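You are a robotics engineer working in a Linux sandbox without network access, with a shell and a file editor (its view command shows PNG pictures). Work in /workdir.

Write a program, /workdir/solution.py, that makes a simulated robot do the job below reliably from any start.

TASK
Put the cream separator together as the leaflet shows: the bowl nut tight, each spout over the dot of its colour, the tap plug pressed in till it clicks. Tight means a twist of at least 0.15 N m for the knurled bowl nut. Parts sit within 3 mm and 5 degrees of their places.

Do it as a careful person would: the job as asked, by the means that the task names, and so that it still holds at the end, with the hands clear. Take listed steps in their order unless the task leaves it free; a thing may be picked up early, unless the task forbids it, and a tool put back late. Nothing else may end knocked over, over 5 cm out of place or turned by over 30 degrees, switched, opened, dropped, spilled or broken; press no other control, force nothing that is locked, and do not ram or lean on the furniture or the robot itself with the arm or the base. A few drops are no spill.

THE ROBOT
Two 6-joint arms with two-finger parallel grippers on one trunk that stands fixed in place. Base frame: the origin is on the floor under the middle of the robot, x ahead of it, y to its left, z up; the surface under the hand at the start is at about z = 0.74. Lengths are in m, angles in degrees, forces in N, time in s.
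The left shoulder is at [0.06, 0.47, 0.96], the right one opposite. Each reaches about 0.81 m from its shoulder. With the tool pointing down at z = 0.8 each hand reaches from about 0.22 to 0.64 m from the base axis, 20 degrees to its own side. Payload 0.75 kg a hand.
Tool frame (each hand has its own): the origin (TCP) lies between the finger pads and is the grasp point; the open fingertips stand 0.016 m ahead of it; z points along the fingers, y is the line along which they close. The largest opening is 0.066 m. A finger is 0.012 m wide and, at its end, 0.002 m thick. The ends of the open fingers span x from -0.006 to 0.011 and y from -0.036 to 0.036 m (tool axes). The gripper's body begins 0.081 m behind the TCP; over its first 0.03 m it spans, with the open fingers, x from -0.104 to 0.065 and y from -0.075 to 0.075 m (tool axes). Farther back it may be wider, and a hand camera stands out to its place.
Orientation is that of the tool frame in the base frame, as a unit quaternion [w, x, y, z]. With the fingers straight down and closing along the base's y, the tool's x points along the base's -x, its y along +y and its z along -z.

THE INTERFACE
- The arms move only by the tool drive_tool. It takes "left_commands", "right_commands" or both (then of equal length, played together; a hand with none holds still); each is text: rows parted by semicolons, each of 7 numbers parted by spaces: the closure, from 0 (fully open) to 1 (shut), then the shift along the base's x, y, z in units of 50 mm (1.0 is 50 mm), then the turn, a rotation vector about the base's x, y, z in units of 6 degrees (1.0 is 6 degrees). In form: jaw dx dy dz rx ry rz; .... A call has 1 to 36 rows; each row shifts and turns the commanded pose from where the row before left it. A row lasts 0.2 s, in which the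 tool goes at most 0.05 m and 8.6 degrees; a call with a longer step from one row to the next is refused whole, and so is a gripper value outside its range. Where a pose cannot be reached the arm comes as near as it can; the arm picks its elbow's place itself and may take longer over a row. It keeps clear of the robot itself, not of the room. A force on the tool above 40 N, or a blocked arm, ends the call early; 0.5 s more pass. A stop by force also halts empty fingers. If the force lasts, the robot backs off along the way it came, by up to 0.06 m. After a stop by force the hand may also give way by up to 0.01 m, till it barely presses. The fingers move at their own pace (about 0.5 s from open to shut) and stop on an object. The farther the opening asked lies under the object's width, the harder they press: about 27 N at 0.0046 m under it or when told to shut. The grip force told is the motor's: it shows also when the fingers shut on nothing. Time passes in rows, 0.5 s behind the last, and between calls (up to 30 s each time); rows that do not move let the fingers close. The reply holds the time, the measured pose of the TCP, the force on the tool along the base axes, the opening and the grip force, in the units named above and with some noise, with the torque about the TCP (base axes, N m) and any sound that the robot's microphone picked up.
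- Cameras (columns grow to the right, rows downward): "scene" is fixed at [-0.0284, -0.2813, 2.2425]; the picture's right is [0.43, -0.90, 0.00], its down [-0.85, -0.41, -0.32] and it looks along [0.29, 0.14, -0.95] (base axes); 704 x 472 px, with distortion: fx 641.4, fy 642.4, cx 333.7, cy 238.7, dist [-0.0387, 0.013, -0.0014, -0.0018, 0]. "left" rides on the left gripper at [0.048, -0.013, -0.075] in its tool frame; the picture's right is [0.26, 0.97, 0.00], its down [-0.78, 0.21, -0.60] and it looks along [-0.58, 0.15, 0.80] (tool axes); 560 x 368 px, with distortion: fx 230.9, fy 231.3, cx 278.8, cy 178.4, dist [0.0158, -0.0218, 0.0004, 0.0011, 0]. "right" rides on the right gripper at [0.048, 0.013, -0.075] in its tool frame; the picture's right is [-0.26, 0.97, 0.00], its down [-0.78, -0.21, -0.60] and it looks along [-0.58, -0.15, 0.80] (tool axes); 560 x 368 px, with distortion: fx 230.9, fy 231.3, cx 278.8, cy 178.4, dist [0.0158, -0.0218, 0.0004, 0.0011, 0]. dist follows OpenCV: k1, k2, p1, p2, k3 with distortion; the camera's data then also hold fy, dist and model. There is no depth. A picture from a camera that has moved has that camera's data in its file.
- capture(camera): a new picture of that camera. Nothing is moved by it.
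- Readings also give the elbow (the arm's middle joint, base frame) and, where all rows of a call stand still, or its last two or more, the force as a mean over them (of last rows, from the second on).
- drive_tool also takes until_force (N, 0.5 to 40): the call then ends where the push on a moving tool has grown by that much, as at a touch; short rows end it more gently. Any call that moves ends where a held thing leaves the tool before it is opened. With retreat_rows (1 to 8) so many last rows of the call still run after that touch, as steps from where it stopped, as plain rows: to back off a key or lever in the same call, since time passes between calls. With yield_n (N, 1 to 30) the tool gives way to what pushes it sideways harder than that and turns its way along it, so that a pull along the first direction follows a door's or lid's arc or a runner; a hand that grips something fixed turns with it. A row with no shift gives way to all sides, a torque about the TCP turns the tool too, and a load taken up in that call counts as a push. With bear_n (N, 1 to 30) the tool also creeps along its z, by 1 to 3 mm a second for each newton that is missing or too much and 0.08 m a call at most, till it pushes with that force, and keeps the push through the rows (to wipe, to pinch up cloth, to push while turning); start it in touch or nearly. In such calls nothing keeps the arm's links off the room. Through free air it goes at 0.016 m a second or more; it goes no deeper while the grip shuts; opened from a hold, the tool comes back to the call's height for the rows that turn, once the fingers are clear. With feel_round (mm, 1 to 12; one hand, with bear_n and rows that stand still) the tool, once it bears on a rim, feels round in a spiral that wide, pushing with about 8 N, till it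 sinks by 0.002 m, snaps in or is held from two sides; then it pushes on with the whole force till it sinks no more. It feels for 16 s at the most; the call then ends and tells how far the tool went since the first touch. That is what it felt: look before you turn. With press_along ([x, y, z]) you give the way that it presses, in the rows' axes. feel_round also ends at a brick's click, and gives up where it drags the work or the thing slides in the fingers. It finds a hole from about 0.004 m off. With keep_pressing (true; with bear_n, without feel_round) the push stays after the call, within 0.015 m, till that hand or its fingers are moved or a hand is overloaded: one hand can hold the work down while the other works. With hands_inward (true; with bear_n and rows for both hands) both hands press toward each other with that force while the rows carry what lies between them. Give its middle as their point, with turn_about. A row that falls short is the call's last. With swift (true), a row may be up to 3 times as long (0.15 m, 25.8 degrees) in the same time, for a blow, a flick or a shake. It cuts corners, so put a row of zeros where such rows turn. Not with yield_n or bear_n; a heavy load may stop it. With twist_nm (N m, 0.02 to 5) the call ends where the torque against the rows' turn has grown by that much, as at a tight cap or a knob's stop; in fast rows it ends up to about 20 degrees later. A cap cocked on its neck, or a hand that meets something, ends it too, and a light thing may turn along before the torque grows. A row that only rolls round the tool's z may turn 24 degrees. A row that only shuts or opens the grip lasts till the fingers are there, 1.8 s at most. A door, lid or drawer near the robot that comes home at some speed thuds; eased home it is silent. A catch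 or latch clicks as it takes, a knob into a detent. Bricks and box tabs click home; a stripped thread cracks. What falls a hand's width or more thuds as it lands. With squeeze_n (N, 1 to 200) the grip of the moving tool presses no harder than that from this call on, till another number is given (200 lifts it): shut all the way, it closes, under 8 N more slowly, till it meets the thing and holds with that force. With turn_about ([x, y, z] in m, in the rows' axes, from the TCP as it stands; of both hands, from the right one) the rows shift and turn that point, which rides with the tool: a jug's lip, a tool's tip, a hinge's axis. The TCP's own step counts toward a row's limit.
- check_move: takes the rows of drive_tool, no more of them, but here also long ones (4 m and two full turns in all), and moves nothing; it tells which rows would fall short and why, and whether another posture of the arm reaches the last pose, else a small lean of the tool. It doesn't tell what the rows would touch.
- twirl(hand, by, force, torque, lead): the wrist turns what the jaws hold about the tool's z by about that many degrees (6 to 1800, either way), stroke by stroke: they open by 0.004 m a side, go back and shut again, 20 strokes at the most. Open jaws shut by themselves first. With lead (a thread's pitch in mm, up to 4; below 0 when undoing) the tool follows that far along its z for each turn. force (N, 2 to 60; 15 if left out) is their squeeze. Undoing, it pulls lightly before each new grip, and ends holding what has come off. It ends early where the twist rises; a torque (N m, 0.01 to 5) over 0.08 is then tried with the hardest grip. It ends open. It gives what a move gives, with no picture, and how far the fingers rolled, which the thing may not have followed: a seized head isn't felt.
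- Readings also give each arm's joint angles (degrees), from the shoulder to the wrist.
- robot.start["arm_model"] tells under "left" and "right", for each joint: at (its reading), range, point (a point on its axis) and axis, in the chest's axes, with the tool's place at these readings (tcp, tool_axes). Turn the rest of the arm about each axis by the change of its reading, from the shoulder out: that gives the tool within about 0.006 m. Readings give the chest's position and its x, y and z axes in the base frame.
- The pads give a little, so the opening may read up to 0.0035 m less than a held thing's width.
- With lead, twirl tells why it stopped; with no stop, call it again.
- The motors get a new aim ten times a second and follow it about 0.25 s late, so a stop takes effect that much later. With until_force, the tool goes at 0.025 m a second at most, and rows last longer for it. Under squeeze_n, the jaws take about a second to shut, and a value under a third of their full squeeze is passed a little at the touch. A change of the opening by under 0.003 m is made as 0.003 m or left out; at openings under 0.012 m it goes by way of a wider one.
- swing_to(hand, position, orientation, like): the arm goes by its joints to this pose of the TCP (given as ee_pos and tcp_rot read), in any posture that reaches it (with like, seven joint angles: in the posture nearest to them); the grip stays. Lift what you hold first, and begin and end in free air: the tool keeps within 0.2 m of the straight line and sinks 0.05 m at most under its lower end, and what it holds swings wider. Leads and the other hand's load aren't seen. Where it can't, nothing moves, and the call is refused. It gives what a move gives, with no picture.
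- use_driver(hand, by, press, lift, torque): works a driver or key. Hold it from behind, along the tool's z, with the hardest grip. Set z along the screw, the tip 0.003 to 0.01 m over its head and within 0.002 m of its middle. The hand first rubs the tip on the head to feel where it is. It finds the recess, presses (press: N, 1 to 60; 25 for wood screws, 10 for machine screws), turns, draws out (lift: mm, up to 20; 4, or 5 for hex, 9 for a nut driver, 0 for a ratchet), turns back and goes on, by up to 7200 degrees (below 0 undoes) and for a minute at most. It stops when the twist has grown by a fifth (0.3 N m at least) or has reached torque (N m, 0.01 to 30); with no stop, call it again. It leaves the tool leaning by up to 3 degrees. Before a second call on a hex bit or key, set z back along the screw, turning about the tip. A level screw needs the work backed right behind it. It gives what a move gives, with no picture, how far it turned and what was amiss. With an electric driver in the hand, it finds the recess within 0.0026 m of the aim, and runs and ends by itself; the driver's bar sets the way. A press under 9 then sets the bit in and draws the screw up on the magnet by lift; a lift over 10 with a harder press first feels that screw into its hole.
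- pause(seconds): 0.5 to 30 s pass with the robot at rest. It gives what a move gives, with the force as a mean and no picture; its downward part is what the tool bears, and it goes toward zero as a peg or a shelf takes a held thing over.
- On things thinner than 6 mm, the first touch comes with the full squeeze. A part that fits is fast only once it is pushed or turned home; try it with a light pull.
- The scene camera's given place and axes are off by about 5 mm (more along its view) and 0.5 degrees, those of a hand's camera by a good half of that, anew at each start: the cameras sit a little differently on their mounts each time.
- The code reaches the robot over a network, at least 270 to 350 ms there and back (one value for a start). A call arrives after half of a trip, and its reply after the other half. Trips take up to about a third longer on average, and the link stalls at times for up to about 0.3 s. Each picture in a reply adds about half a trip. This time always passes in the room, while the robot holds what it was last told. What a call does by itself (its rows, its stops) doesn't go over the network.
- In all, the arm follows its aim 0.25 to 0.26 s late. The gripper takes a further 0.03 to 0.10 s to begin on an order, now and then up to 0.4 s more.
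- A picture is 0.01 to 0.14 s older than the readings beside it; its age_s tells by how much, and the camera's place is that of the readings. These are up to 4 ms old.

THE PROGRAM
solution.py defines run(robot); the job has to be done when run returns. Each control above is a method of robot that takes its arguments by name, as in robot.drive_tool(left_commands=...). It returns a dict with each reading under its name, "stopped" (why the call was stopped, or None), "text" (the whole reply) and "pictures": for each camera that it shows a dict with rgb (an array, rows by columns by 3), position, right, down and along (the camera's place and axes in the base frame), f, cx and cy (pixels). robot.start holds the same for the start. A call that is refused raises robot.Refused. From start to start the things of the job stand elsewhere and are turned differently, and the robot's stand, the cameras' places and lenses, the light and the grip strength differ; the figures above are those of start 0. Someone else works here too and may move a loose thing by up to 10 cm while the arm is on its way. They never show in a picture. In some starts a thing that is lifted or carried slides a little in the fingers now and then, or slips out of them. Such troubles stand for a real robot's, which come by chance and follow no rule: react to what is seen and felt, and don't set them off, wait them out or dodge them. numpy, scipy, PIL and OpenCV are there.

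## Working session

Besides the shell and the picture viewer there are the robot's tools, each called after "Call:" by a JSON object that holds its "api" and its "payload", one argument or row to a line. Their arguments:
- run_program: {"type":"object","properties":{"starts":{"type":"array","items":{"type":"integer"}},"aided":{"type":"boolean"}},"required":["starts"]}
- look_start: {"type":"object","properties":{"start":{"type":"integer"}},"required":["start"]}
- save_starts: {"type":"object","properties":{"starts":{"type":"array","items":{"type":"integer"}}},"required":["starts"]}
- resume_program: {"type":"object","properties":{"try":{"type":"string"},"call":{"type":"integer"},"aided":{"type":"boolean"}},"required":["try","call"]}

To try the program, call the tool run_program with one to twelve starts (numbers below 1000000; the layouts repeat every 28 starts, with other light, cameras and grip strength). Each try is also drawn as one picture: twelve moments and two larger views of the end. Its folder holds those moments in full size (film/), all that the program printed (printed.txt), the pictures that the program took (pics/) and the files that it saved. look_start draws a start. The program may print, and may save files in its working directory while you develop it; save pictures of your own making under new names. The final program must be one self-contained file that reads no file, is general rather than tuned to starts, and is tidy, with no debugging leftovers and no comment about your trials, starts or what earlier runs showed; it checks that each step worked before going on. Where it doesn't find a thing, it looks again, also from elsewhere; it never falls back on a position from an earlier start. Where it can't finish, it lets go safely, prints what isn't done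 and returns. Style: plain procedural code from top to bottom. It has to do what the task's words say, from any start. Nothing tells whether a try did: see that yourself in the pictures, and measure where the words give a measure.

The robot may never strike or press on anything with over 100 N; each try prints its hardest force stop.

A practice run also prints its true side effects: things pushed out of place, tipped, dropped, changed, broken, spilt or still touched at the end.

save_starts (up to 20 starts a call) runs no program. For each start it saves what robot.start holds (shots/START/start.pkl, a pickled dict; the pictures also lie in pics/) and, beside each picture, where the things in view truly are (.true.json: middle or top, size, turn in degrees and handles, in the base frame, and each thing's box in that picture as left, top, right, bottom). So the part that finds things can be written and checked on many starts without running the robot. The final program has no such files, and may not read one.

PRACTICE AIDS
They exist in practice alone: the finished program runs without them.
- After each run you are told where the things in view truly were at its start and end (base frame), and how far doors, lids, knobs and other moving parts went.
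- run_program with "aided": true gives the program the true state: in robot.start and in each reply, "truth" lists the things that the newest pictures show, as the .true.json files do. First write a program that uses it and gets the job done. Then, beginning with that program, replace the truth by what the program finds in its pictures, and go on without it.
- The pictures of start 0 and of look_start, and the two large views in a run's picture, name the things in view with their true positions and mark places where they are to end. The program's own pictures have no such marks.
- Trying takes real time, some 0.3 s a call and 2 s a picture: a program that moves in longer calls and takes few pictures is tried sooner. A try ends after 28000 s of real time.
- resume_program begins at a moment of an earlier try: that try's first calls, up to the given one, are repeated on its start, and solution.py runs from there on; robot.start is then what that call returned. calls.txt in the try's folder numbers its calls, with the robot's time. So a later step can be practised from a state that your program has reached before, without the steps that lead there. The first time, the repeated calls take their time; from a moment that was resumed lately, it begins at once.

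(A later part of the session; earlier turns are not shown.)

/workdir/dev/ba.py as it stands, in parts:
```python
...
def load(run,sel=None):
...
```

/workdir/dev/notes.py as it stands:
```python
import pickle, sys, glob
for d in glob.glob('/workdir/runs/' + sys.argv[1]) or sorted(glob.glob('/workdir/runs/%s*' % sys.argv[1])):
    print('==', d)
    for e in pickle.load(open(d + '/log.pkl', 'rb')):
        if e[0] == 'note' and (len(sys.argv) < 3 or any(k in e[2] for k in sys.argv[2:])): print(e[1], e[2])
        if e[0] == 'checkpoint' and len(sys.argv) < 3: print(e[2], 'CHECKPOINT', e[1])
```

```bash
cd /workdir; cat src/f_find.py src/d_belief.py
```

```text
# ---------------------------------------------------------------- finding things

RACK_LEVEL = {'ring': 18 * MM, 'disc': 19 * MM, 'top disc': 19 * MM}
TINT = {'stand': 'red', 'ring': 'red', 'blue spout': 'blue', 'yellow spout': 'yellow', 'top disc': 'yellow', 'nut': 'yellow',
        'disc': 'metal', 'base': 'metal', 'hood': 'metal', 'chamber': 'metal', 'tank': 'metal', 'float': 'white',
        'plug': 'white', 'holder': 'wood'}
DISCS = ['disc %d' % number for number in range(1, 7)]


def table_grid(pitch, height=0.0):
    x, y = np.meshgrid(np.arange(0.17, 0.82, pitch), np.arange(-0.76, 0.76, pitch), indexing='ij')
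    return np.stack([x, y, np.full_like(x, TABLE + height)], -1)


def to_pixels(view, points):
    return project(view, carry(invert(camera_pose(view)), points))


def hues(rgb):
    rgb = rgb.astype(np.float32) + 8
    return np.stack([np.log(rgb[..., 1] / rgb[..., 0]), np.log(rgb[..., 2] / rgb[..., 0]), np.log(rgb.max(-1))], -1)


def learn_table_colour(views):
    """Colours are judged against the table's, which undoes each camera's cast and the light's."""
    for hand, arm in ARMS.items():
        samples = []
        for view in views:
            if view['hand'] == hand:
                at = to_pixels(view, table_grid(0.01)[6:-14, 15:-15].reshape(-1, 3))
                samples.append(pixel_values(view['rgb'], at[pixel_values(view['clear'], at) > 0]))
        arm['table colour'] = np.median(hues(np.concatenate(samples)), 0)


def tint_map(view, tint):
    if tint not in view:
        green, blue, bright = np.moveaxis(hues(cv2.GaussianBlur(view['rgb'], (0, 0), 0.7)) - ARMS[view['hand']]['table colour'], -1, 0)
        view[tint] = (view['clear'] * {
            'red': (green < -0.45) & (bright > -1.2),
            'blue': (green > 0.4) & (blue > 1.2),
            'yellow': (green > -0.3) & (blue < 2.3 * np.clip(green, 0, 0.3) - 0.25) & (bright > -0.5),
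            'metal': (green > 0.05) & (blue > 0.2) & (blue < 1.0) & (bright > -0.9),
            'white': (green > 0.12) & (blue > 0.35) & (blue < 1.1) & (bright > -0.15),
            'wood': (np.abs(green) < 0.25) & (blue > -0.35) & (blue < 0.35),
            'pale': (green > 0.1) & (blue > 0.35) & (blue < 1.1) & (bright > -0.7),
            'black': (green > -0.25) * np.clip(-2 * bright - 0.8, 0, 1)}[tint]).astype(np.float32)
    return view[tint]


def tint_share(view, name, T):
    kind = THINGS[name]['kind']
    points = surface_points(kind, T)
    points = points[uncovered(view, name, points)]
    return pixel_values(tint_map(view, TINT[kind]), project(view, points)).mean() if len(points) else 0.0


def accept(view, name, fit, least):
    """Takes a fit into the filter if it is a good one."""
    good = fit is not None and (fit['shown'] > 0.25 or fit['count'] > 60) and fit['quality'] > least and fit['surprise'] < 30
    record('fit', name, fit and {k: v for k, v in fit.items()}, good)  #dbg
    if good:
        absorb(view, name, fit)
    return fit if good else None


def track(view, name, least=0.45, limit=60):
    return accept(view, name, fit_pose(view, name, limit=limit), least)


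def track_neighbours(view, skip=None):
    """Sharpens the arm's calibration on the things round about, and notes those that are plainly gone."""
    camera = camera_pose(view)[:3, 3]
    distances = {name: np.linalg.norm(pose_of(name, view)[:3, 3] - camera) for name, thing in THINGS.items()
                 if not thing['lost'] and thing['parent'] is None and name != skip}
    for name in sorted(distances, key=distances.get):
        fit = fit_pose(view, name) if distances[name] < 0.3 else None
        if fit and not accept(view, name, fit, 0.55) and name != 'stand':
            THINGS[name]['lost'] = fit['shown'] > 0.8 and fit['count'] > 40 and fit['quality'] < 0.26
            if THINGS[name]['lost']: note('gone', name, fit['quality'])  #dbg


def upright_candidates(view, kind, level):
    """Places on the table where a thing of this kind may stand, with their scores, best first."""
    room, tint = invert(camera_pose(view)), tint_map(view, TINT[kind])
    outline = SHAPES[kind][0]['outline']
    middle = outline[:, 1].max() / 2
    tiles = table_grid(0.05, level).reshape(-1, 3)
    near = cv2.blur(tint, (41, 41))
    inside = carry(room, tiles + middle * UP)
    tiles = tiles[(pixel_values(near, project(view, inside)) > 0.01) & (np.linalg.norm(inside, axis=1) < 0.5) & (inside[:, 2] > 0.05)]
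    offsets = np.stack(np.meshgrid(*[np.arange(-25, 26, 1.0) * MM] * 2, [0]), -1).reshape(-1, 3)
    found = []
    for tile in tiles:
        T = room @ frame(tile)
        points, tangents = visible_edges(view, kind, T, max(3.0, outline[:, 0].max() / (7 * MM)), 1)
        at, normals = edge_pixels(view, T, points, tangents)
        skin = project(view, surface_points(kind, T))
        centres = project(view, carry(T, offsets + middle * UP))
        shifts = np.rint(centres - centres[len(centres) // 2]).astype(int)
        reach = min(np.abs(shifts).max(), 50)
        share = sum_over_shifts([tint] * len(skin), skin, reach) / len(skin)
        if share.max() > 0.25:
            scores = cv2.dilate(match_scores(view, at, normals, reach), np.ones((2, 2))) * np.minimum(share / 0.4, 1)
            scores = pixel_values(scores, shifts + reach)
            found.append((scores.max(), frame(tile + offsets[scores.argmax()])))
    return sorted(found, key=lambda candidate: -candidate[0])


def ground(points):
    """The height of what a thing would lie on at these places: the table or the stand's plate."""
    x, y, _ = np.moveaxis(carry(invert(pose_of('stand')), points), -1, 0) / MM
    return TABLE + PLATE[2][1] * MM * ((x > PLATE[0][0]) & (x < PLATE[0][1]) & (np.abs(y) < PLATE[1][1]))


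def lying_plug(centre, yaw):
    """The plug's pose as it rests there with its head toward the yaw: its weight as low as the ground lets it be."""
    along, radius = np.array([[0, 8, 16, 26, 36, 46, 56, 64, 70, 76, 81], [4.4, 4.4, 7.6, 5, 5, 5, 5, 11.7, 11.7, 11.7, 11.7]]) * MM
    lowest = ground(centre + np.outer(along - 41 * MM, about_z(yaw)[:, 0])) + radius
    slopes = np.arange(-0.1, 0.3, 0.005)
    heights = (lowest - np.outer(slopes, along - 55 * MM)).max(1)
    slope = slopes[heights.argmin()]
    R = about_z(yaw) @ about_y(np.pi / 2 - slope)
    return frame(np.r_[centre[:2], heights.min() - 14 * MM * slope] - 41 * MM * R[:, 2], R)


def table_maps(views, grid, wanted):
    """The pictures merged on a grid over the table: how pale and how black each place is, and how well it shows."""
    sums = np.zeros((3,) + wanted.shape, np.float32)
    for view in views:
        points = carry(invert(camera_pose(view)), grid)
        distances = np.linalg.norm(points, axis=-1)
        shown = wanted & (distances < 0.48)
        shown[shown] = uncovered(view, None, points[shown])
        at = project(view, points).astype(np.float32)
        tints = [cv2.remap(tint_map(view, tint), at[..., 0], at[..., 1], cv2.INTER_LINEAR) for tint in ('pale', 'black')]
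        sums += np.array(tints + [np.ones(shown.shape)]) * shown * (0.25 / distances) ** 2
    return sums / (sums[2] + 0.1)


def stencil(reach, pitch, yaw):
    """Distances along and across a direction from the middle of a square of grid places, in mm."""
    x, y = np.mgrid[-reach:reach + 1, -reach:reach + 1] * pitch
    return x * np.cos(yaw) + y * np.sin(yaw), np.abs(y * np.cos(yaw) - x * np.sin(yaw))


def share(image, part):
    return cv2.filter2D(image, -1, part / part.sum())


def find_leaflet(views):
    """The leaflet is an obstacle. Its foot shows behind the stand as a pale strip with bare table before it and at both ends."""
    STATE['leaflet'], grid, best = [], table_grid(5 * MM), 0.25
    pale, _, seen = table_maps(views, grid, grid[..., 0] > pose_of('stand')[0, 3])
    for yaw in np.arange(-20, 21, 2) * DEG:
        along, across = stencil(50, 5, yaw)
        strip, before = (along > 0) & (along < 25), (along > -25) & (along < 0) & (across < 210)
        scores = share(pale, strip & (across < 210)) * share(seen - pale, before) - 0.2 * share(pale, strip & (np.abs(across - 228) < 12))
        scores *= grid[..., 0] > pose_of('stand')[0, 3] + PLATE[0][1] * MM
        if scores.max() > best:
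            best, foot = scores.max(), frame(grid.reshape(-1, 3)[scores.argmax()], about_z(yaw) @ about_y(12 * DEG))
            STATE['leaflet'] = [box(foot, (-3, 60), (-215, 215), (0, 330))]
    note('leaflet', float(best), STATE['leaflet'] and (foot[:3, 3] - pose_of('stand')[:3, 3]) / MM)  #dbg


def find_plug(views):
    """Searches the table and the stand's plate for a pale stick with a black end."""
    grid, best = table_grid(2.5 * MM), 0.6
    grid[..., 2] = cv2.blur(ground(grid), (17, 17)) + 9 * MM
    bare = (np.abs(grid - pose_of('stand')[:3, 3] - [0.1, 0, 0]) < [0.29, 0.55, 1]).all(-1)
    for back, half in STATE['rack']:
        bare &= (np.abs(carry(back, grid)) > half + 4 * MM)[..., :2].any(-1)
    for back, half in STATE['leaflet']:
        bare &= (np.abs(carry(back, grid) - [0.16, 0, 0]) > [0.15, half[1] + 0.07, 1]).any(-1)
    pale, black, seen = table_maps(views, grid, bare)
    for yaw in np.arange(0, 360, 7.5) * DEG:
        along, across = stencil(22, 2.5, yaw)
        shaft, head = (along > -40) & (along < 21) & (across < 3.5), (np.abs(along - 32) < 8) & (across < 9)
        beside = (along > -52) & (along < 21) & (across < 14) & ((across > 9) | (along < -44))
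        stick = np.maximum(share(pale, shaft) - 1.5 * share(pale, beside), 0) / (0.25 + 0.75 * share(seen, shaft))
        scores = np.sqrt(stick * np.maximum(share(black - pale, head) + 0.15, 0) / (0.4 + 0.75 * share(seen, head)))
        if scores.max() > best:
            best = scores.max()
            believe('plug', lying_plug(grid.reshape(-1, 3)[scores.argmax()], yaw), loose_spread('plug', 3))
    note('plug score', float(best), footprint('plug')[0] / MM, pose_of('plug')[:3, 2])  #dbg
    return known('plug')


def pipe_yaw(view, name, T, limit):
    """How far a spout's pipe has swung from the pose T, by where its colour shows round the cup, and how surely."""
    yaws, seen = np.arange(-limit, limit, 2) * DEG, invert(camera_pose(view)) @ T
    axis = carry(SHAPES[name][1]['place'], np.outer(np.arange(62, 114, 4) * MM, UP))
    points = np.concatenate([axis @ about_z(yaw).T for yaw in yaws])
    free = uncovered(view, name, carry(seen, points)) & ~hidden(points, invert(seen)[:3, 3], SHAPES[name][0]['outline'] * 1.06)
    coloured = pixel_values(tint_map(view, TINT[name]), project(view, carry(seen, points))) * free
    shares = coloured.reshape(len(yaws), -1).sum(1) / (free.reshape(len(yaws), -1).sum(1) + 3)
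    shares = np.convolve(shares, [0.1, 0.25, 0.3, 0.25, 0.1], 'same')
    return yaws[shares.argmax()], shares.max()


def footprint(name):
    """Where a thing's middle is, and how far round that nothing else can stand."""
    kind = THINGS[name]['kind']
    if kind == 'plug':
        return carry(pose_of(name), 41 * MM * UP), 8 * MM
    return pose_of(name)[:3, 3], SHAPES[kind][0]['outline'][:, 0].max()


def crowded(name):
    centre, radius = footprint(name)
    others = [footprint(other) for other, thing in THINGS.items() if other != name and not thing['lost'] and thing['parent'] is None]
    return any(np.linalg.norm((centre - middle)[:2]) < 0.8 * (radius + size) for middle, size in others)


def loose_spread(kind, sideways, disturbed=False):
    """How far a thing may be from where it is supposed to stand."""
    if kind == 'plug':
        return spread_of(sideways, 0.7, 1.2, 8)
    yaw = 3 if kind in DOTS else 0
    return spread_of(sideways, 4, 4, yaw) if disturbed else spread_of(sideways, 0.5 if kind in RACK_LEVEL else 0.2, 0.3, yaw)


def likeness(view, name, limit):
    """How well a picture shows a thing near where it is believed to be, with the fit; None if it would not show."""
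    let_wander(view['hand'], view['q'])
    fit = fit_pose(view, name, limit=limit)
    if fit is None or fit['shown'] < 0.27:
        return None
    return fit['quality'] * min(fit['shown'] + 0.55, 1) * min(tint_share(view, name, fit['T']) / 0.35, 1) * (fit['surprise'] < 30), fit


def witnesses(views, name):
    """The pictures that were taken near a thing, the nearest first."""
    distances = [np.linalg.norm(camera_pose(view)[:3, 3] - pose_of(name)[:3, 3]) for view in views]
    return [views[index] for index in np.argsort(distances) if distances[index] < 0.48]


def try_candidate(views, name, T, view, disturbed):
    """How well the pictures agree that a thing stands at this pose, and the pose made better."""
    kind = THINGS[name]['kind']
    believe(name, T, loose_spread(kind, 30, disturbed))
    if crowded(name):
        return None
    if name in DOTS:
        yaw, sureness = pipe_yaw(view, name, T, 184)
        believe(name, T @ frame(R=about_z(yaw)), loose_spread(kind, 30, disturbed))
        if sureness < 0.35:
            return None
    merit, fit = likeness(view, name, 5) or (0, None)
    if merit < 0.4:
        return 0, T
    step = STATE['P'] @ predict(view, name)[1].T @ fit['pull']
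    T, merits = nudged(THINGS[name]['T'], step[THINGS[name]['slot']]), [merit]
    believe(name, T, loose_spread(kind, 2, disturbed))
    for other in witnesses([other for other in views if other is not view], name):
        if len(merits) < 4:
            merits += (likeness(other, name, 60) or ())[:1]
    merits = sorted(merits)[-3:]
    return (sum(merits) + 0.2) / (len(merits) + 0.5), T


def find(views, name, least, disturbed=False):
    """Searches the pictures for a thing that is not known yet or no longer where it was."""
    if name == 'plug':
        return find_plug(views)
    thing, candidates = THINGS[name], []
    kind, last = thing['kind'], pose_of(name)
    for view, level in itertools.product(views, {RACK_LEVEL.get(kind, 0.0)} | ({0.0} if disturbed else set())):
        candidates += [(score, T, view) for score, T in upright_candidates(view, kind, level) if score > 0.07]
    tried = []
    for _, T, view in sorted(candidates, key=lambda candidate: -candidate[0]):
        repeats = [merit for merit, other, _ in tried if np.linalg.norm(other[:3, 3] - T[:3, 3]) < 0.015]
        result = None if len(repeats) > 1 or any(repeats) else try_candidate(views, name, T, view, disturbed)
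        if result:
            tried.append((*result, view))
            if result[0] > 0.7 or len(tried) == 14:
                break
    merit, T, view = max(tried, key=lambda trial: trial[0], default=(0, None, None))
    record('find', name, [(round(t[0], 2), t[1][:2, 3].round(3)) for t in tried])  #dbg
    believe(name, T if merit > least else last, loose_spread(kind, 30, disturbed))
    thing['lost'] = merit <= least
    if merit > least:
        for other in [view] + witnesses([other for other in views if other is not view], name):
            let_wander(other['hand'], other['q'])
            track(other, name, 0.5, 5 if other is view else 60)
    return merit > least


# ---------------------------------------------------------------- what is known, as one Kalman filter

# An arm's errors: joint offsets, their wander with posture, sag, the camera's mount, the shoulder's place.
OFFSET, WANDER, SAG, MOUNT, ROOT = slice(0, 6), slice(6, 12), slice(12, 16), slice(16, 22), slice(22, 25)
ARM_SPREAD = np.r_[np.array([0.8, 0.8, 0.8, 2.5, 3, 3]) * DEG, np.array([0.08, 0.08, 0.1, 0.15, 0.15, 0.15]) * DEG,
                   np.full(4, 0.4 * DEG), np.full(3, 3 * MM), np.full(3, 0.2 * DEG), np.full(3, 1 * MM)]


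def new_slot(spread):
    old = STATE['P']
    STATE['P'] = np.pad(old, (0, len(spread)))
    STATE['P'][len(old):, len(old):] = np.diag(np.square(spread))
    return np.arange(len(old), len(old) + len(spread))


def spread_of(sideways, upward, tilt, yaw=0.0):
    return np.array([sideways * MM, sideways * MM, upward * MM, tilt * DEG, tilt * DEG, yaw * DEG])


def believe(name, T, spread, parent=None, kind=None):
    """Sets a thing's pose afresh, in the room or relative to a hand or to another thing."""
    if name not in THINGS:
        THINGS[name] = {'kind': kind or name, 'slot': new_slot(spread)}
    slot = THINGS[name]['slot']
    THINGS[name].update(T=T, parent=parent, lost=False)
    STATE['P'][slot] = 0
    STATE['P'][:, slot] = 0
    STATE['P'][np.ix_(slot, slot)] = np.diag(np.square(spread)) if np.ndim(spread) == 1 else spread


def known(name):
    return name in THINGS and not THINGS[name]['lost']


def joint_errors(hand, q):
    errors = ARMS[hand]['errors']
    return errors[OFFSET] + errors[WANDER] + np.r_[0, errors[SAG], 0] * gravity_levers(hand, q)


def tool_pose(hand, q=None):
    """Where the tool truly is at these readings."""
    q = ARMS[hand]['q'] if q is None else q
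    return shifted(forward(hand, q + joint_errors(hand, q)), ARMS[hand]['errors'][ROOT])


def readings_for(hand, T):
    """The joint readings at which the tool truly has this pose, or None."""
    true = inverse(hand, shifted(T, -ARMS[hand]['errors'][ROOT]))
    return None if true is None else true - joint_errors(hand, true - ARMS[hand]['errors'][OFFSET])


def camera_mount(hand):
    return nudged(ARMS[hand]['mount'], ARMS[hand]['errors'][MOUNT])


def camera_pose(view):
    return tool_pose(view['hand'], view['q']) @ camera_mount(view['hand'])


def pose_of(name, view=None):
    """The pose of a thing or a hand in the room, now or when the picture was taken."""
    if name is None:
        return frame()
    if name in ARMS:
        return tool_pose(name, view['q'] if view and view['hand'] == name else None)
    return pose_of(THINGS[name]['parent'], view) @ THINGS[name]['T']


def step_twists(R, centre):
    """Twists about the room's origin for shifts along the axes R and turns about them through a centre."""
    return np.block([[R, cross_matrix(centre) @ R], [np.zeros((3, 3)), R]])


def twists(name, view):
    """How each number in the filter moves a thing or a hand."""
    out = np.zeros((6, len(STATE['P'])))
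    if name in ARMS:
        q, slot = view['q'] if view['hand'] == name else ARMS[name]['q'], ARMS[name]['slot']
        _, axes, pivots = linkage(name, q + joint_errors(name, q))
        joints = np.hstack([np.cross(pivots, axes), axes]).T
        out[:, slot[OFFSET]] = out[:, slot[WANDER]] = joints
        out[:, slot[SAG]] = (joints * gravity_levers(name, q))[:, 1:5]
        out[:3, slot[ROOT]] = np.eye(3)
    elif name is not None:
        parent = THINGS[name]['parent']
        out = twists(parent, view)
        out[:, THINGS[name]['slot']] = step_twists(pose_of(parent, view)[:3, :3], pose_of(name, view)[:3, 3])
    return out


def predict(view, name):
    """The pose of a thing or a hand in the camera's frame, and how the filter's numbers nudge it."""
    hand, camera, T = view['hand'], camera_pose(view), pose_of(name, view)
    relative = twists(name, view) - twists(hand, view)
    relative[:, ARMS[hand]['slot'][MOUNT]] -= step_twists(tool_pose(hand, view['q'])[:3, :3], camera[:3, 3])
    return invert(camera) @ T, np.linalg.solve(step_twists(camera[:3, :3], T[:3, 3]), relative)


def correct(step):
    for arm in ARMS.values():
        arm['errors'] = arm['errors'] + step[arm['slot']]
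    for thing in THINGS.values():
        thing['T'] = nudged(thing['T'], step[thing['slot']])


def absorb(view, name, fit):
    """Updates the filter with a pose fitted in a picture."""
    P, H, total = STATE['P'], fit['information'], np.zeros(len(STATE['P']))
    for _ in range(3):
        T, A = predict(view, name)
        gain = P @ A.T @ np.linalg.inv(np.eye(6) + H @ A @ P @ A.T)
        step = gain @ (fit['pull'] + H @ (difference(fit['T'], T) + A @ total)) - total
        correct(step)
        total += step
        if np.abs(step).max() < 0.003:
            break
    P = P - gain @ H @ A @ P
    STATE['P'] = (P + P.T) / 2


def let_wander(hand, q):
    """The part of an arm's error that goes with its posture is forgotten as the arm moves."""
    arm = ARMS[hand]
    kept = np.exp(-np.linalg.norm(q - arm['seen_at']) / (50 * DEG) - 0.03)
    slot = arm['slot'][WANDER]
    arm['errors'][WANDER] *= kept
    STATE['P'][slot] *= kept
    STATE['P'][:, slot] *= kept
    STATE['P'][slot, slot] += (1 - kept ** 2) * ARM_SPREAD[WANDER] ** 2
    arm['seen_at'] = q
```

```bash
cd /workdir; ls tries 2>/dev/null | tail; ls; cat dev/xmain.py dev/dbg.py dev/build.sh
```

```text
__pycache__
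dev
pics
runs
shots
solution.py
src
start0
tmp
def run(robot):
    robot = Counted(robot)
    try:
        if RESUME:
            load_checkpoint(robot, *RESUME)
        else:
            start_up(robot)
            survey()
            checkpoint('survey')
        for name in list(SEATS):
            if name not in PARTS: del SEATS[name]
        todo = list(steps())
        if RESUME and RESUME[1] != 'survey':
            todo = todo[int(RESUME[1].split()[0]) + 1:]
        first = len(list(steps())) - len(todo)
        for index, (aim, step, names) in enumerate(todo, first):
            persist(step, names, [n for _, _, ns in list(steps())[:index] for n in ns])
            note('DONE', aim, truth_of(*TRUTH.get(names[0], names)) if names else '')
            checkpoint('%d %s' % (index, aim))
            save_log()
    except Exception as e:
        import traceback; note('CRASH', traceback.format_exc()); print('CRASH', repr(e))
    try:
        free_hands(); park('right'); park('left')
    except Exception as e:
        import traceback; note('CRASH', traceback.format_exc()); print('CRASH', repr(e))
    save_log()
TRUTH = {'blue spout': ['skim'], 'yellow spout': ['spout'], 'chamber': ['chamber', 'spout'], 'tank': ['tank', 'spout'], 'plug': ['plug', 'tank'], 'top disc': ['brass']}
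import pickle, time, copy
np.set_printoptions(precision=4, suppress=True, linewidth=200)
LOG = []
CALLS = [0]
def record(*entry): LOG.append(entry)
def snapshot(): return copy.deepcopy((ARMS, THINGS, {k: (v.astype(np.float32) if k == 'P' else v) for k, v in STATE.items() if k not in ('robot', 'reply', 'views')}))
def record_picture(hand, picture, truth=None): LOG.append(('picture', hand, picture, snapshot(), truth, CALLS[0]))
def _grip():
    import copyreg, types
    copyreg.pickle(Grip, lambda g: (types.SimpleNamespace, (), dict(g._asdict())))
def save_log():
    import copyreg, types
    copyreg.pickle(Grip, lambda g: (types.SimpleNamespace, (), dict(g._asdict())))
    try: pickle.dump(LOG, open('log.pkl', 'wb'))
    except Exception as e: print('log not saved', e)
def note(*words):
    text = ' '.join(('%.2f' % w if isinstance(w, float) else str(np.round(w, 1)) if isinstance(w, np.ndarray) else str(w)) for w in words)
    LOG.append(('note', CALLS[0], text, time.time(), STATE.get('reply', {}).get('time')))
def checkpoint(label): LOG.append(('checkpoint', label, CALLS[0], copy.deepcopy((ARMS, THINGS, {k: v for k, v in STATE.items() if k not in ('robot', 'reply', 'views')}))))
class Counted:
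    def __init__(self, robot): self.robot = robot
    def __getattr__(self, name):
        f = getattr(self.robot, name)
        if name in ('start', 'Refused'): return f
        def call(**k):
            CALLS[0] += 1
            return f(**k)
        return call
def load_checkpoint(robot, run, label):
    import glob
    e = [e for e in pickle.load(open(glob.glob('/workdir/runs/%s*' % run)[0] + '/log.pkl', 'rb')) if e[0] == 'checkpoint' and e[1] == label][-1]
    a, t, s = e[3]; ARMS.update(a); THINGS.update(t); STATE.update(s); STATE['robot'] = robot; CALLS[0] = e[2]
def truth_of(*names):
    e = [e for e in LOG if e[0] == 'picture'][-1][4] or []
    return [(t['name'][:10], t['centre'][:2], t['foot_top_z'], t['yaw'], t['tilt']) for t in (e['things'] if isinstance(e, dict) else e) if 'foot_top_z' in t and any(n in t['name'] for n in names)]
def brief(t):
    t = (t['things'] if isinstance(t, dict) else t) or []
    return {x['name']: (x['centre'][0], x['centre'][1], x['foot_top_z'][0], x['yaw'], x['tilt']) for x in t if 'foot_top_z' in x and (x['foot_top_z'][0] > 0.8 or 'plug' in x['name'])}
#!/bin/bash
# dev build: modules + debugging helpers + the given main
cd /workdir; (cat src/a_geometry.py dev/dbg.py; for f in src/[b-y]_*.py; do cat $f; done; cat ${1:-src/z_run.py}) > solution.py; python -m py_compile solution.py
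```

```bash
cd /workdir; ls runs | tail -20; cat dev/n.sh dev/tr.py dev/t41.py; W=220 dev/n.sh 026_start18 | sed -n '/plan nut/,$p' | head -70
```

```text
023_start3
023_start6
024_start1
024_start2
024_start20
024_start21
024_start22
024_start6
025_start12
025_start20
025_start27
025_start3
025_start5
025_start8
026_start14
026_start18
026_start2
026_start20
026_start27
026_start8
#!/bin/bash
# n.sh RUN [from_call to_call] : notes without the survey
python /workdir/dev/notes.py $1 | grep -v '^[0-9]* find ' | awk -v a=${2:-0} -v b=${3:-99999} '$1=="=="||($1>=a&&$1<=b)' | sed 's/np.float64//g; s/  */ /g; s/\[ /[/g' | cut -c1-${W:-190}
# tr.py RUN from to hand keys : readings and truth per drive reply
import pickle, sys
import numpy as np
np.set_printoptions(precision=1, suppress=True, linewidth=200)
L = pickle.load(open('/workdir/runs/%s/log.pkl' % sys.argv[1], 'rb'))
a, b, hand = int(sys.argv[2]), int(sys.argv[3]), sys.argv[4]
keys = sys.argv[5].split(',')
for e in L:
    if e[0] == 'reply':
        r = e[1]
        if a <= r.get('call', -1) <= b:
            T = ['%s %.0f %.0f %.0f y%d t%d' % (k, *(1000 * np.array(t[:3])), t[3], t[4]) for k in keys for n, t in (r.get('true') or {}).items() if k in n]
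            print(r['call'], np.array(r[hand + '_ee_pos']) * 1000, 'F', np.round(r[hand + '_contact_force']).astype(int), 'w%.0f' % (1000 * r[hand + '_gripper_width']), (r.get('stopped') or '')[:30], r.get('heard') or '', '|', '; '.join(T))
# t41.py RUN.. : strokes with truth
exec(open('/workdir/dev/lib.py').read())
for run in sys.argv[2:]:
    L=load_log(run); print(run); k=0
    for i,e in enumerate(L):
        if e[0]!='note': continue
        if e[2].startswith('strokes'): hand=e[2].split()[1]; helper=other_hand(hand); print(' ',e[2]); k=0
        if e[2].startswith('neck'): print(' ',e[1],e[2])
        if e[2].startswith('TROUBLE tighten'): print(' ',e[1],e[2][19:90])
        if e[2].startswith('stroke '):
            r=[x for x in L[:i] if x[0]=='reply'][-1][1]; t=r['true']; k+=1
            g=lambda n:([v for k,v in t.items() if n in k] or [['?']*5])[0]
            nut,hood,base=g('nut'),g('hood'),g('bowl base'); w=e[2].split()
            if k%int(sys.argv[1])==1 or float(w[3])<1.6 or w[11]!='None':
                print(' ',e[1],'turn',w[1][:3],'gap',w[3],'tq',w[5],'w',w[7][:4],'| nut',nut[2],nut[3],'hood',hood[3],'t',hood[4],'base',base[3],'| w',w[9][:4],'F',np.round(r[helper+'_contact_force']).astype(int),np.round(r[hand+'_contact_force']).astype(int),' '.join(w[14:20])[:28])
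91 plan nut left 25 2.10
93 take look nut 0.79 [-0.3 -0.5 -0. -0. 0.1 -0. ]
95 take look nut 0.75 [-0.2 0.3 -0. 0.2 -0. -0. ]
97 closed [-0.3 -1.2 0.8] after [-1.2 -0.6 0.4] width 27.90 25.80
99 sight nut 0.84 moved [-0.3 0. -0.3 3.2 0. 6.6] [None, None, None] w 27.90
101 sight nut 0.81 moved [0.1 0.1 -0.1 -0.2 0.1 0.1] [None, None, 0.92] w 27.90
102 watch r nut 0.53 [0.66, 0.51, 0.72] [0.6 20.8 0.6 0. ] [0.8 20.9 0.6 0. ]
104 sight nut 0.82 moved [0.1 -0.1 -0.1 0.1 0.1 -0.1] [None, None, 0.9] w 27.90
105 watch r nut 0.68 [0.64, 0.54, 0.7] [0.3 4.7 0.1 0. ] [0.3 5.1 0.6 0. ]
106 down to -0.50 [-0.9 -0.2 -0.2] [-1.4, 0.8, 5.3]
107 watch r nut 0.57 [0.66, 0.61, None] [0.9 -0.2 0.3 0. ] [0.5 -0.4 1.9 0. ]
110 inspect r nut 0.84 [0.65, 0.64, None] [2.9 11.6 0.8 0. ]
110 post left 11 13
112 inspect l nut 0.90 [0.53, 0.45, 0.45] [1.6 -4.1 1.2 0. ]
112 TROUBLE fit_part ('nut',) it does not sit right 
117 inspect l nut 0.88 [0.56, None, 0.51] [1. -2.2 1.5 0. ]
118 inspect r nut 0.60 [0.64, 0.67, None] [1.2 -0.7 1.7 0. ]
118 DONE fit the nut [('knurled bo', [0.405, 0.1], [0.913, 0.926], -141.0, 0)]
118 CHECKPOINT 3 fit the nut
118 strokes left (0, -90, 2.8, 1.3) 150.00 1.39
120 watch r nut 0.67 [0.6, 0.53, None] [1.2 -0.7 1.7 0. ] [1. -0.8 1.1 0. ]
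122 watch r nut 0.79 [0.52, None, None] [1. -0.8 1.1 0. ] [0.9 -0.8 0.6 0. ]
124 neck 1.10 26.20 [0.6 -0. 1.8]
127 watch l nut None [0.54, None, None] [0.9 -0.8 0.6 0. ] [0.9 -0.8 0.6 0. ]
130 stroke 149.79 gap 8.37 torque 0.04 w 27.60 hold 31.60 25.70 None 
137 stroke 149.92 gap 7.74 torque 0.07 w 27.90 hold 31.60 25.70 None 
143 stroke 150.04 gap 7.12 torque 0.07 w 26.10 hold 31.60 26.40 None 
146 watch r nut 0.45 [0.62, None, None] [0.9 -2.7 0.6 0. ] [0.8 -2. 0.4 0. ]
150 stroke 149.84 gap 7.19 torque 0.08 w 27.60 hold 31.60 25.90 None 
156 stroke 150.10 gap 6.57 torque 0.07 w 27.90 hold 31.60 26.20 None 
162 stroke 149.75 gap 5.94 torque 0.07 w 26.10 hold 31.60 26.40 None 
165 watch r nut 0.48 [0.63, None, None] [0.8 -3.9 0.4 0. ] [0.7 -3.9 0.3 0. ]
170 stroke 150.03 gap 5.33 torque 0.04 w 27.60 hold 31.60 26.00 None 
177 stroke 150.06 gap 4.71 torque 0.07 w 27.90 hold 31.60 26.20 None 
183 stroke 149.65 gap 4.08 torque 0.12 w 26.10 hold 31.60 25.80 None 
186 watch r nut 0.58 [0.62, None, None] [0.7 -5.8 0.3 0. ] [1. -5.5 0.3 0. ]
191 stroke 149.50 gap 3.73 torque 0.19 w 26.10 hold 31.60 25.60 None 
199 stroke 53.40 gap 3.11 torque -0.08 w 26.40 hold 31.60 26.40 stopped in row 9 (left hand): the torque grew by the amount asked; the commanded pose is now the measured one 
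205 stroke 7.01 gap 2.88 torque -0.32 w 26.30 hold 31.70 26.00 stopped in row 4 (left hand): the torque grew by the amount asked; the commanded pose is now the measured one 
209 watch r nut None [0.59, None, None] [1. -6.4 0.3 0. ] [1. -6.3 0.3 0. ]
212 stroke 13.25 gap 2.91 torque -0.32 w 26.30 hold 31.90 26.60 stopped in row 4 (left hand): the torque grew by the amount asked; the commanded pose is now the measured one 
217 stroke 15.06 gap 2.86 torque -0.28 w 26.30 hold 31.70 26.00 stopped in row 4 (left hand): the torque grew by the amount asked; the commanded pose is now the measured one 
224 stroke 16.96 gap 2.79 torque -0.26 w 26.30 hold 31.70 26.00 stopped in row 4 (left hand): the torque grew by the amount asked; the commanded pose is now the measured one 
228 watch r nut 0.45 [0.57, None, None] [1. -6.5 0.3 0. ] [1.6 -6.8 0.4 0. ]
231 stroke 18.50 gap 2.42 torque -0.25 w 26.30 hold 31.70 26.20 stopped in row 4 (left hand): the torque grew by the amount asked; the commanded pose is now the measured one 
236 stroke 18.37 gap 2.34 torque -0.09 w 26.30 hold 31.60 25.70 stopped in row 5 (left hand): the torque grew by the amount asked; the commanded pose is now the measured one 
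242 stroke 33.62 gap 2.26 torque -0.20 w 26.30 hold 31.50 26.40 stopped in row 6 (left hand): the torque grew by the amount asked; the commanded pose is now the measured one 
246 watch r nut None [0.56, None, None] [1.6 -7.1 0.4 0. ] [1.6 -7.1 0.4 0. ]
250 stroke 31.47 gap 2.07 torque 0.00 w 27.60 hold 0.00 14.40 stopped in row 6 (right hand): the held thing left the tool; the commanded pose is now the measured one 
250 TROUBLE tighten () stopped in row 6 (right hand): the held thing left the tool; the commanded pose is now the measured one 
258 strokes left (0, -90, 2.8, 1.3) 150.00 1.39
260 watch r nut 0.71 [0.61, 0.59, None] [1.6 -7.1 0.4 0. ] [1.1 -7.9 0.3 0. ]
262 watch r nut 0.73 [0.53, None, None] [1.1 -7.9 0.3 0. ] [1.2 -7.9 0.1 0. ]
264 neck 1.00 25.50 [-0.8 1.5 1.8]
267 watch l nut 0.71 [0.53, None, None] [1.2 -7.9 0.1 0. ] [1.2 -8. 0.2 0. ]
271 stroke 27.65 gap 1.22 torque -0.15 w 26.30 hold 31.10 26.60 stopped in row 6 (left hand): the torque grew by the amount asked; the commanded pose is now the measured one 
275 watch r nut None [0.61, None, None] [1.2 -8.1 0.2 0. ] [1.2 -8.1 0.2 0. ]
279 stroke 124.24 gap 1.09 torque -0.04 w 0.00 hold 31.30 26.30 stopped in row 17 (left hand): the held thing left the tool; the commanded pose is now the measured one 
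279 TROUBLE tighten () stopped in row 17 (left hand): the held thing left the tool; the commanded pose is now the measured one 
281 CRASH Traceback (most recent call last):
```

```bash
cd /workdir; for r in 026_start18 026_start2 026_start14 026_start20; do echo $r; python dev/notes.py $r | grep -n 'plan nut' | head -1; done; python dev/tr.py 026_start18 100 112 left nut,hood,ring,base; W=200 dev/n.sh 026_start2 | grep -E 'plan nut|down to|DONE' ; W=200 dev/n.sh 026_start14 | grep -E 'plan nut|down to|DONE';  W=200 dev/n.sh 026_start20 | grep -E 'plan nut|down to|DONE'
```

```text
026_start18
72:91 plan nut left 25 2.10
026_start2
77:102 plan nut left 35 2.62
026_start14
83:108 plan nut left 20 2.69
026_start20
71:92 plan nut left 25 2.37
100 [401.9  99.  955.5] F [-1  1  2] w28   | nut 404 102 935 y-138 t0; hood 405 101 838 y-73 t0; ring 405 100 833 y-110 t0; base 405 100 828 y-83 t0
103 [402.5  99.1 939.1] F [ 2 -2  4] w28   | nut 405 102 918 y-138 t1; hood 405 101 838 y-73 t0; ring 405 100 833 y-110 t0; base 405 100 828 y-83 t0
106 [401.9  98.5 933.5] F [-1  1  5] w28   | nut 405 101 913 y-141 t1; hood 404 99 837 y-76 t5; ring 407 103 832 y-111 t5; base 405 100 828 y-84 t1
108 [401.7  98.1 933.5] F [0 0 1] w42   | nut 405 100 913 y-141 t0; hood 404 99 837 y-76 t4; ring 407 103 832 y-111 t4; base 405 100 828 y-84 t0
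109 [386.8 113.7 978.9] F [ 7 -7 -3] w42   | nut 405 100 913 y-141 t0; hood 404 99 837 y-76 t4; ring 407 103 832 y-111 t4; base 405 100 828 y-84 t0
111 [ 380.3  140.7 1042.6] F [-9  9 -6] w66   | nut 405 100 913 y-141 t0; hood 404 99 837 y-76 t4; ring 407 103 832 y-111 t4; base 405 100 828 y-84 t0
42 down to 20.00 [-0.8 0.5 17.5] [-1.1, 3.2, 1.3]
43 down to 11.25 [0. 0.3 11.4] [1.6, -1.8, 2.2]
44 down to 2.50 [-0.1 -0.4 1.7] [1.5, -0.9, 4.0]
48 DONE fit the base [('bowl base', [0.455, -0.05], [0.828, 0.915], -71.0, 0)]
66 down to 4.20 [-0.4 -1. 4.3] [0.8, -1.7, 4.2]
70 down to 4.20 [-1.1 -0.2 3.3] [-2.1, 3.1, 2.9]
74 down to 4.20 [-0.3 0.2 4.2] [0.7, -0.1, 5.1]
78 DONE fit the ring [('sealing ri', [0.454, -0.05], [0.833, 0.838], 82.0, 0)]
96 down to 26.20 [-0.7 0.5 26.3] [0.0, -1.4, 3.6]
97 down to 14.45 [2.3 2.5 14.9] [1.7, -1.5, 4.7]
98 down to 2.70 [-0.8 0.6 3.6] [1.2, -1.7, 4.1]
102 DONE fit the hood [('bowl hood', [0.454, -0.049], [0.838, 0.904], -111.0, 0)]
102 plan nut left 35 2.62
118 down to -0.50 [-0.3 -0.5 0.1] [4.4, -5.6, 4.3]
122 DONE fit the nut [('knurled bo', [0.455, -0.05], [0.913, 0.926], 96.0, 0)]
42 down to 20.00 [-0.5 -0.4 19.5] [-0.2, 0.7, 2.5]
43 down to 11.25 [0.5 -1.1 12. ] [-0.4, -0.8, 2.7]
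44 down to 2.50 [-0.2 -1.5 3.4] [2.3, -0.3, 3.4]
48 DONE fit the base [('bowl base', [0.405, 0.0], [0.828, 0.915], 98.0, 0)]
65 down to 4.20 [2. 0.2 3.4] [0.1, 0.0, 5.3]
69 down to 4.20 [-1.2 -1.8 6.1] [1.9, -2.0, 3.0]
73 down to 4.20 [0.4 0.2 4.9] [0.9, -1.4, 3.6]
77 DONE fit the ring [('sealing ri', [0.406, 0.0], [0.833, 0.838], -79.0, 0)]
102 down to 26.20 [-0.9 0.1 27. ] [1.7, -1.9, 4.3]
103 down to 14.45 [0.4 1. 13.3] [2.1, -1.8, 2.3]
104 down to 2.70 [0.4 0. 4.1] [0.6, -1.1, 4.5]
108 DONE fit the hood [('bowl hood', [0.406, 0.0], [0.838, 0.904], -154.0, 0)]
108 plan nut left 20 2.69
126 down to -0.50 [0.3 -0.9 1.7] [9.8, -14.6, -1.8]
130 DONE fit the nut [('knurled bo', [0.405, 0.0], [0.913, 0.926], -152.0, 0)]
44 down to 20.00 [-0.6 -0.3 20.2] [4.1, -3.4, 3.5]
45 down to 11.25 [-0.8 0.2 12.1] [0.5, -1.7, 2.1]
46 down to 2.50 [-0.6 -0. 4.7] [1.5, -3.4, 3.6]
50 DONE fit the base [('bowl base', [0.455, 0.0], [0.828, 0.915], 53.0, 0)]
66 down to 4.20 [-1. -0.4 3.6] [-2.1, 1.1, 3.4]
70 DONE fit the ring [('sealing ri', [0.454, -0.001], [0.833, 0.841], 158.0, 3)]
86 down to 26.20 [-1.5 2.3 22. ] [-7.1, 7.7, -1.2]
87 down to 14.45 [-0.7 -0.1 14.4] [2.1, -3.3, 3.6]
88 down to 2.70 [-0.2 1.3 3.3] [2.1, -3.4, 3.8]
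92 DONE fit the hood [('bowl hood', [0.455, 0.001], [0.838, 0.904], 129.0, 0)]
92 plan nut left 25 2.37
107 down to -0.50 [-0.2 -1.4 0.1] [5.8, -5.9, 10.5]
111 down to -0.50 [0.1 -0.4 1. ] [12.7, -15.1, -0.2]
115 DONE fit the nut [('knurled bo', [0.455, 0.0], [0.913, 0.926], 32.0, 0)]
```

```bash
cd /workdir; ls runs/026_start18; tail -30 runs/026_start18/printed.txt; cat runs/026_start18/*.txt | grep -v '^[0-9]' | tail -40 | cut -c1-250
```

```text
calls.txt
film
film.png
log.pkl
pics
printed.txt
solution.py
fit_part nut it does not sit right
tighten stopped in row 6 (right hand): the held thing left the tool; the commanded pose is now the measured one
tighten stopped in row 17 (left hand): the held thing left the tool; the commanded pose is now the measured one
CRASH RuntimeError('stopped in row 17 (left hand): the held thing left the tool; the commanded pose is now the measured one')
fit_part nut it does not sit right
tighten stopped in row 6 (right hand): the held thing left the tool; the commanded pose is now the measured one
tighten stopped in row 17 (left hand): the held thing left the tool; the commanded pose is now the measured one
CRASH RuntimeError('stopped in row 17 (left hand): the held thing left the tool; the commanded pose is now the measured one')
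```

```bash
cd /workdir; cat > dev/t42.py <<'E'
# nut engagement in all runs: state before and after
import pickle, glob, os, sys
import numpy as np
for d in sorted(glob.glob('/workdir/runs/*')):
    if len(sys.argv)>1 and not any(os.path.basename(d).startswith(a) for a in sys.argv[1:]): continue
    if not os.path.exists(d+'/log.pkl') or int(os.path.basename(d)[:3])<9: continue
    try: L=pickle.load(open(d+'/log.pkl','rb'))
    except Exception as e: print(d,'bad'); continue
    prev=None
    for e in L:
        if e[0]!='reply' or not e[1].get('true'): continue
        t=e[1]['true']; g=lambda n:([v for k,v in t.items() if n in k] or [None])[0]
        nut,hood,ring,base=g('nut'),g('hood'),g('ring'),g('bowl base')
        if nut is None or hood is None: continue
        f=lambda v:'-' if v is None else '%.0f,%.0f,%.0f t%d'%(1e3*v[0],1e3*v[1],1e3*v[2],v[4])
        near=np.hypot(nut[0]-hood[0],nut[1]-hood[1])<0.01
        s='c%s nut %s hood %s ring %s'%(e[1].get('call'),f(nut),f(hood),f(ring))
        if near and nut[2]<0.9135:
            print(os.path.basename(d),'discs',sum('disc' in k for k in t),'|',prev,'->',s); break
        prev='c%s nut %s'%(e[1].get('call'),f(nut))
E
OMP_NUM_THREADS=1 python dev/t42.py
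```

```text
/workdir/runs/020_start10 bad
/workdir/runs/020_start16 bad
/workdir/runs/020_start2 bad
/workdir/runs/020_start24 bad
/workdir/runs/020_start27 bad
/workdir/runs/020_start3 bad
/workdir/runs/020_start6 bad
/workdir/runs/020_start9 bad
025_start12 discs 0 | c116 nut 407,-98,917 t1 -> c119 nut 406,-100,913 t1 hood 405,-97,837 t3 ring 404,-101,832 t1
025_start20 discs 0 | c117 nut 455,2,918 t1 -> c119 nut 455,0,913 t0 hood 454,4,837 t3 ring 455,0,833 t0
025_start27 discs 0 | c117 nut 405,-150,919 t1 -> c120 nut 406,-150,913 t0 hood 406,-150,838 t5 ring 408,-148,831 t5
025_start3 discs 0 | c135 nut 403,-99,915 t1 -> c138 nut 405,-100,913 t0 hood 402,-96,842 t2 ring 403,-96,837 t2
025_start5 discs 0 | c125 nut 455,-148,915 t1 -> c127 nut 454,-150,913 t0 hood 455,-149,838 t0 ring 455,-149,833 t0
026_start14 discs 0 | c126 nut 405,-1,915 t0 -> c128 nut 405,0,913 t0 hood 405,-1,838 t0 ring 406,-1,833 t0
026_start18 discs 0 | c103 nut 405,102,918 t1 -> c106 nut 405,101,913 t1 hood 404,99,837 t5 ring 407,103,832 t5
026_start2 discs 0 | c115 nut 455,-48,916 t1 -> c118 nut 455,-50,913 t0 hood 454,-50,838 t0 ring 455,-50,833 t0
026_start20 discs 0 | c104 nut 454,2,917 t1 -> c107 nut 455,0,913 t0 hood 454,-1,838 t0 ring 455,-1,833 t0
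```

```bash
cd /workdir; ls runs | tr '\n' ' '; cat > dev/t43.py <<'E'
import pickle, glob, os, sys
import numpy as np
for d in sorted(glob.glob('/workdir/runs/*')):
    if not os.path.exists(d+'/log.pkl') or not 9<int(os.path.basename(d)[:3])<25: continue
    try: L=pickle.load(open(d+'/log.pkl','rb'))
    except Exception as e: continue
    prev=None;n=0
    for e in L:
        if e[0]!='picture' or len(e)<5 or not e[4]: continue
        t=e[4]; t=t['things'] if isinstance(t,dict) else t
        t={x['name']:(x['centre'][0], x['centre'][1], x['foot_top_z'][0], x['yaw'], x['tilt']) for x in t if 'foot_top_z' in x}
        g=lambda n:([v for k,v in t.items() if n in k] or [None])[0]
        nut,hood,ring,base=g('nut'),g('hood'),g('ring'),g('bowl base')
        if nut is None or hood is None: continue
        f=lambda v:'-' if v is None else '%.0f,%.0f,%.0f t%d'%(1e3*v[0],1e3*v[1],1e3*v[2],v[4])
        near=np.hypot(nut[0]-hood[0],nut[1]-hood[1])<0.01
        s='c%s nut %s hood %s ring %s'%(e[5] if len(e)>5 else '',f(nut),f(hood),f(ring))
        if near and nut[2]<0.9135:
            print(os.path.basename(d),'discs',sum('disc' in k and v[2]>0.8 for k,v in t.items()),'|',prev,'->',s); break
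        prev=s
E
OMP_NUM_THREADS=1 python dev/t43.py
```

```text
002_start1 004_start0 005_start0 006_start1 006_start2 006_start3 007_start1 008_start18 008_start2 008_start7 009_start2 010_start2 011_start2 012_start2 013_start2 014_start2 014_start3 014_start7 015_start2 016_start0 016_start18 016_start2 016_start23 016_start27 016_start7 017_start2 017_start23 017_start7 018_start0 018_start13 018_start15 018_start17 018_start18 018_start2 018_start23 018_start24 018_start27 018_start5 018_start7 018_start8 019_start10 019_start11 019_start12 019_start14 019_start16 019_start19 019_start25 019_start26 019_start3 019_start4 019_start6 019_start9 020_start10 020_start16 020_start2 020_start24 020_start27 020_start3 020_start6 020_start9 021_start10 021_start2 021_start24 021_start27 021_start3 021_start6 022_start10 022_start2 022_start27 022_start3 022_start6 022_start9 023_start10 023_start2 023_start24 023_start27 023_start3 023_start6 024_start1 024_start2 024_start20 024_start21 024_start22 024_start6 025_start12 025_start20 025_start27 025_start3 025_start5 025_start8 026_start14 026_start18 026_start2 026_start20 026_start27 026_start8 011_start2 discs 2 | c327 nut 454,-48,923 t1 hood 455,-51,838 t0 ring 455,-50,833 t0 -> c334 nut 455,-49,913 t1 hood 454,-50,838 t1 ring 454,-51,833 t1
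012_start2 discs 0 | c327 nut 455,-50,928 t0 hood 455,-51,838 t0 ring 455,-50,833 t0 -> c334 nut 454,-50,913 t0 hood 454,-50,838 t0 ring 455,-50,833 t0
```

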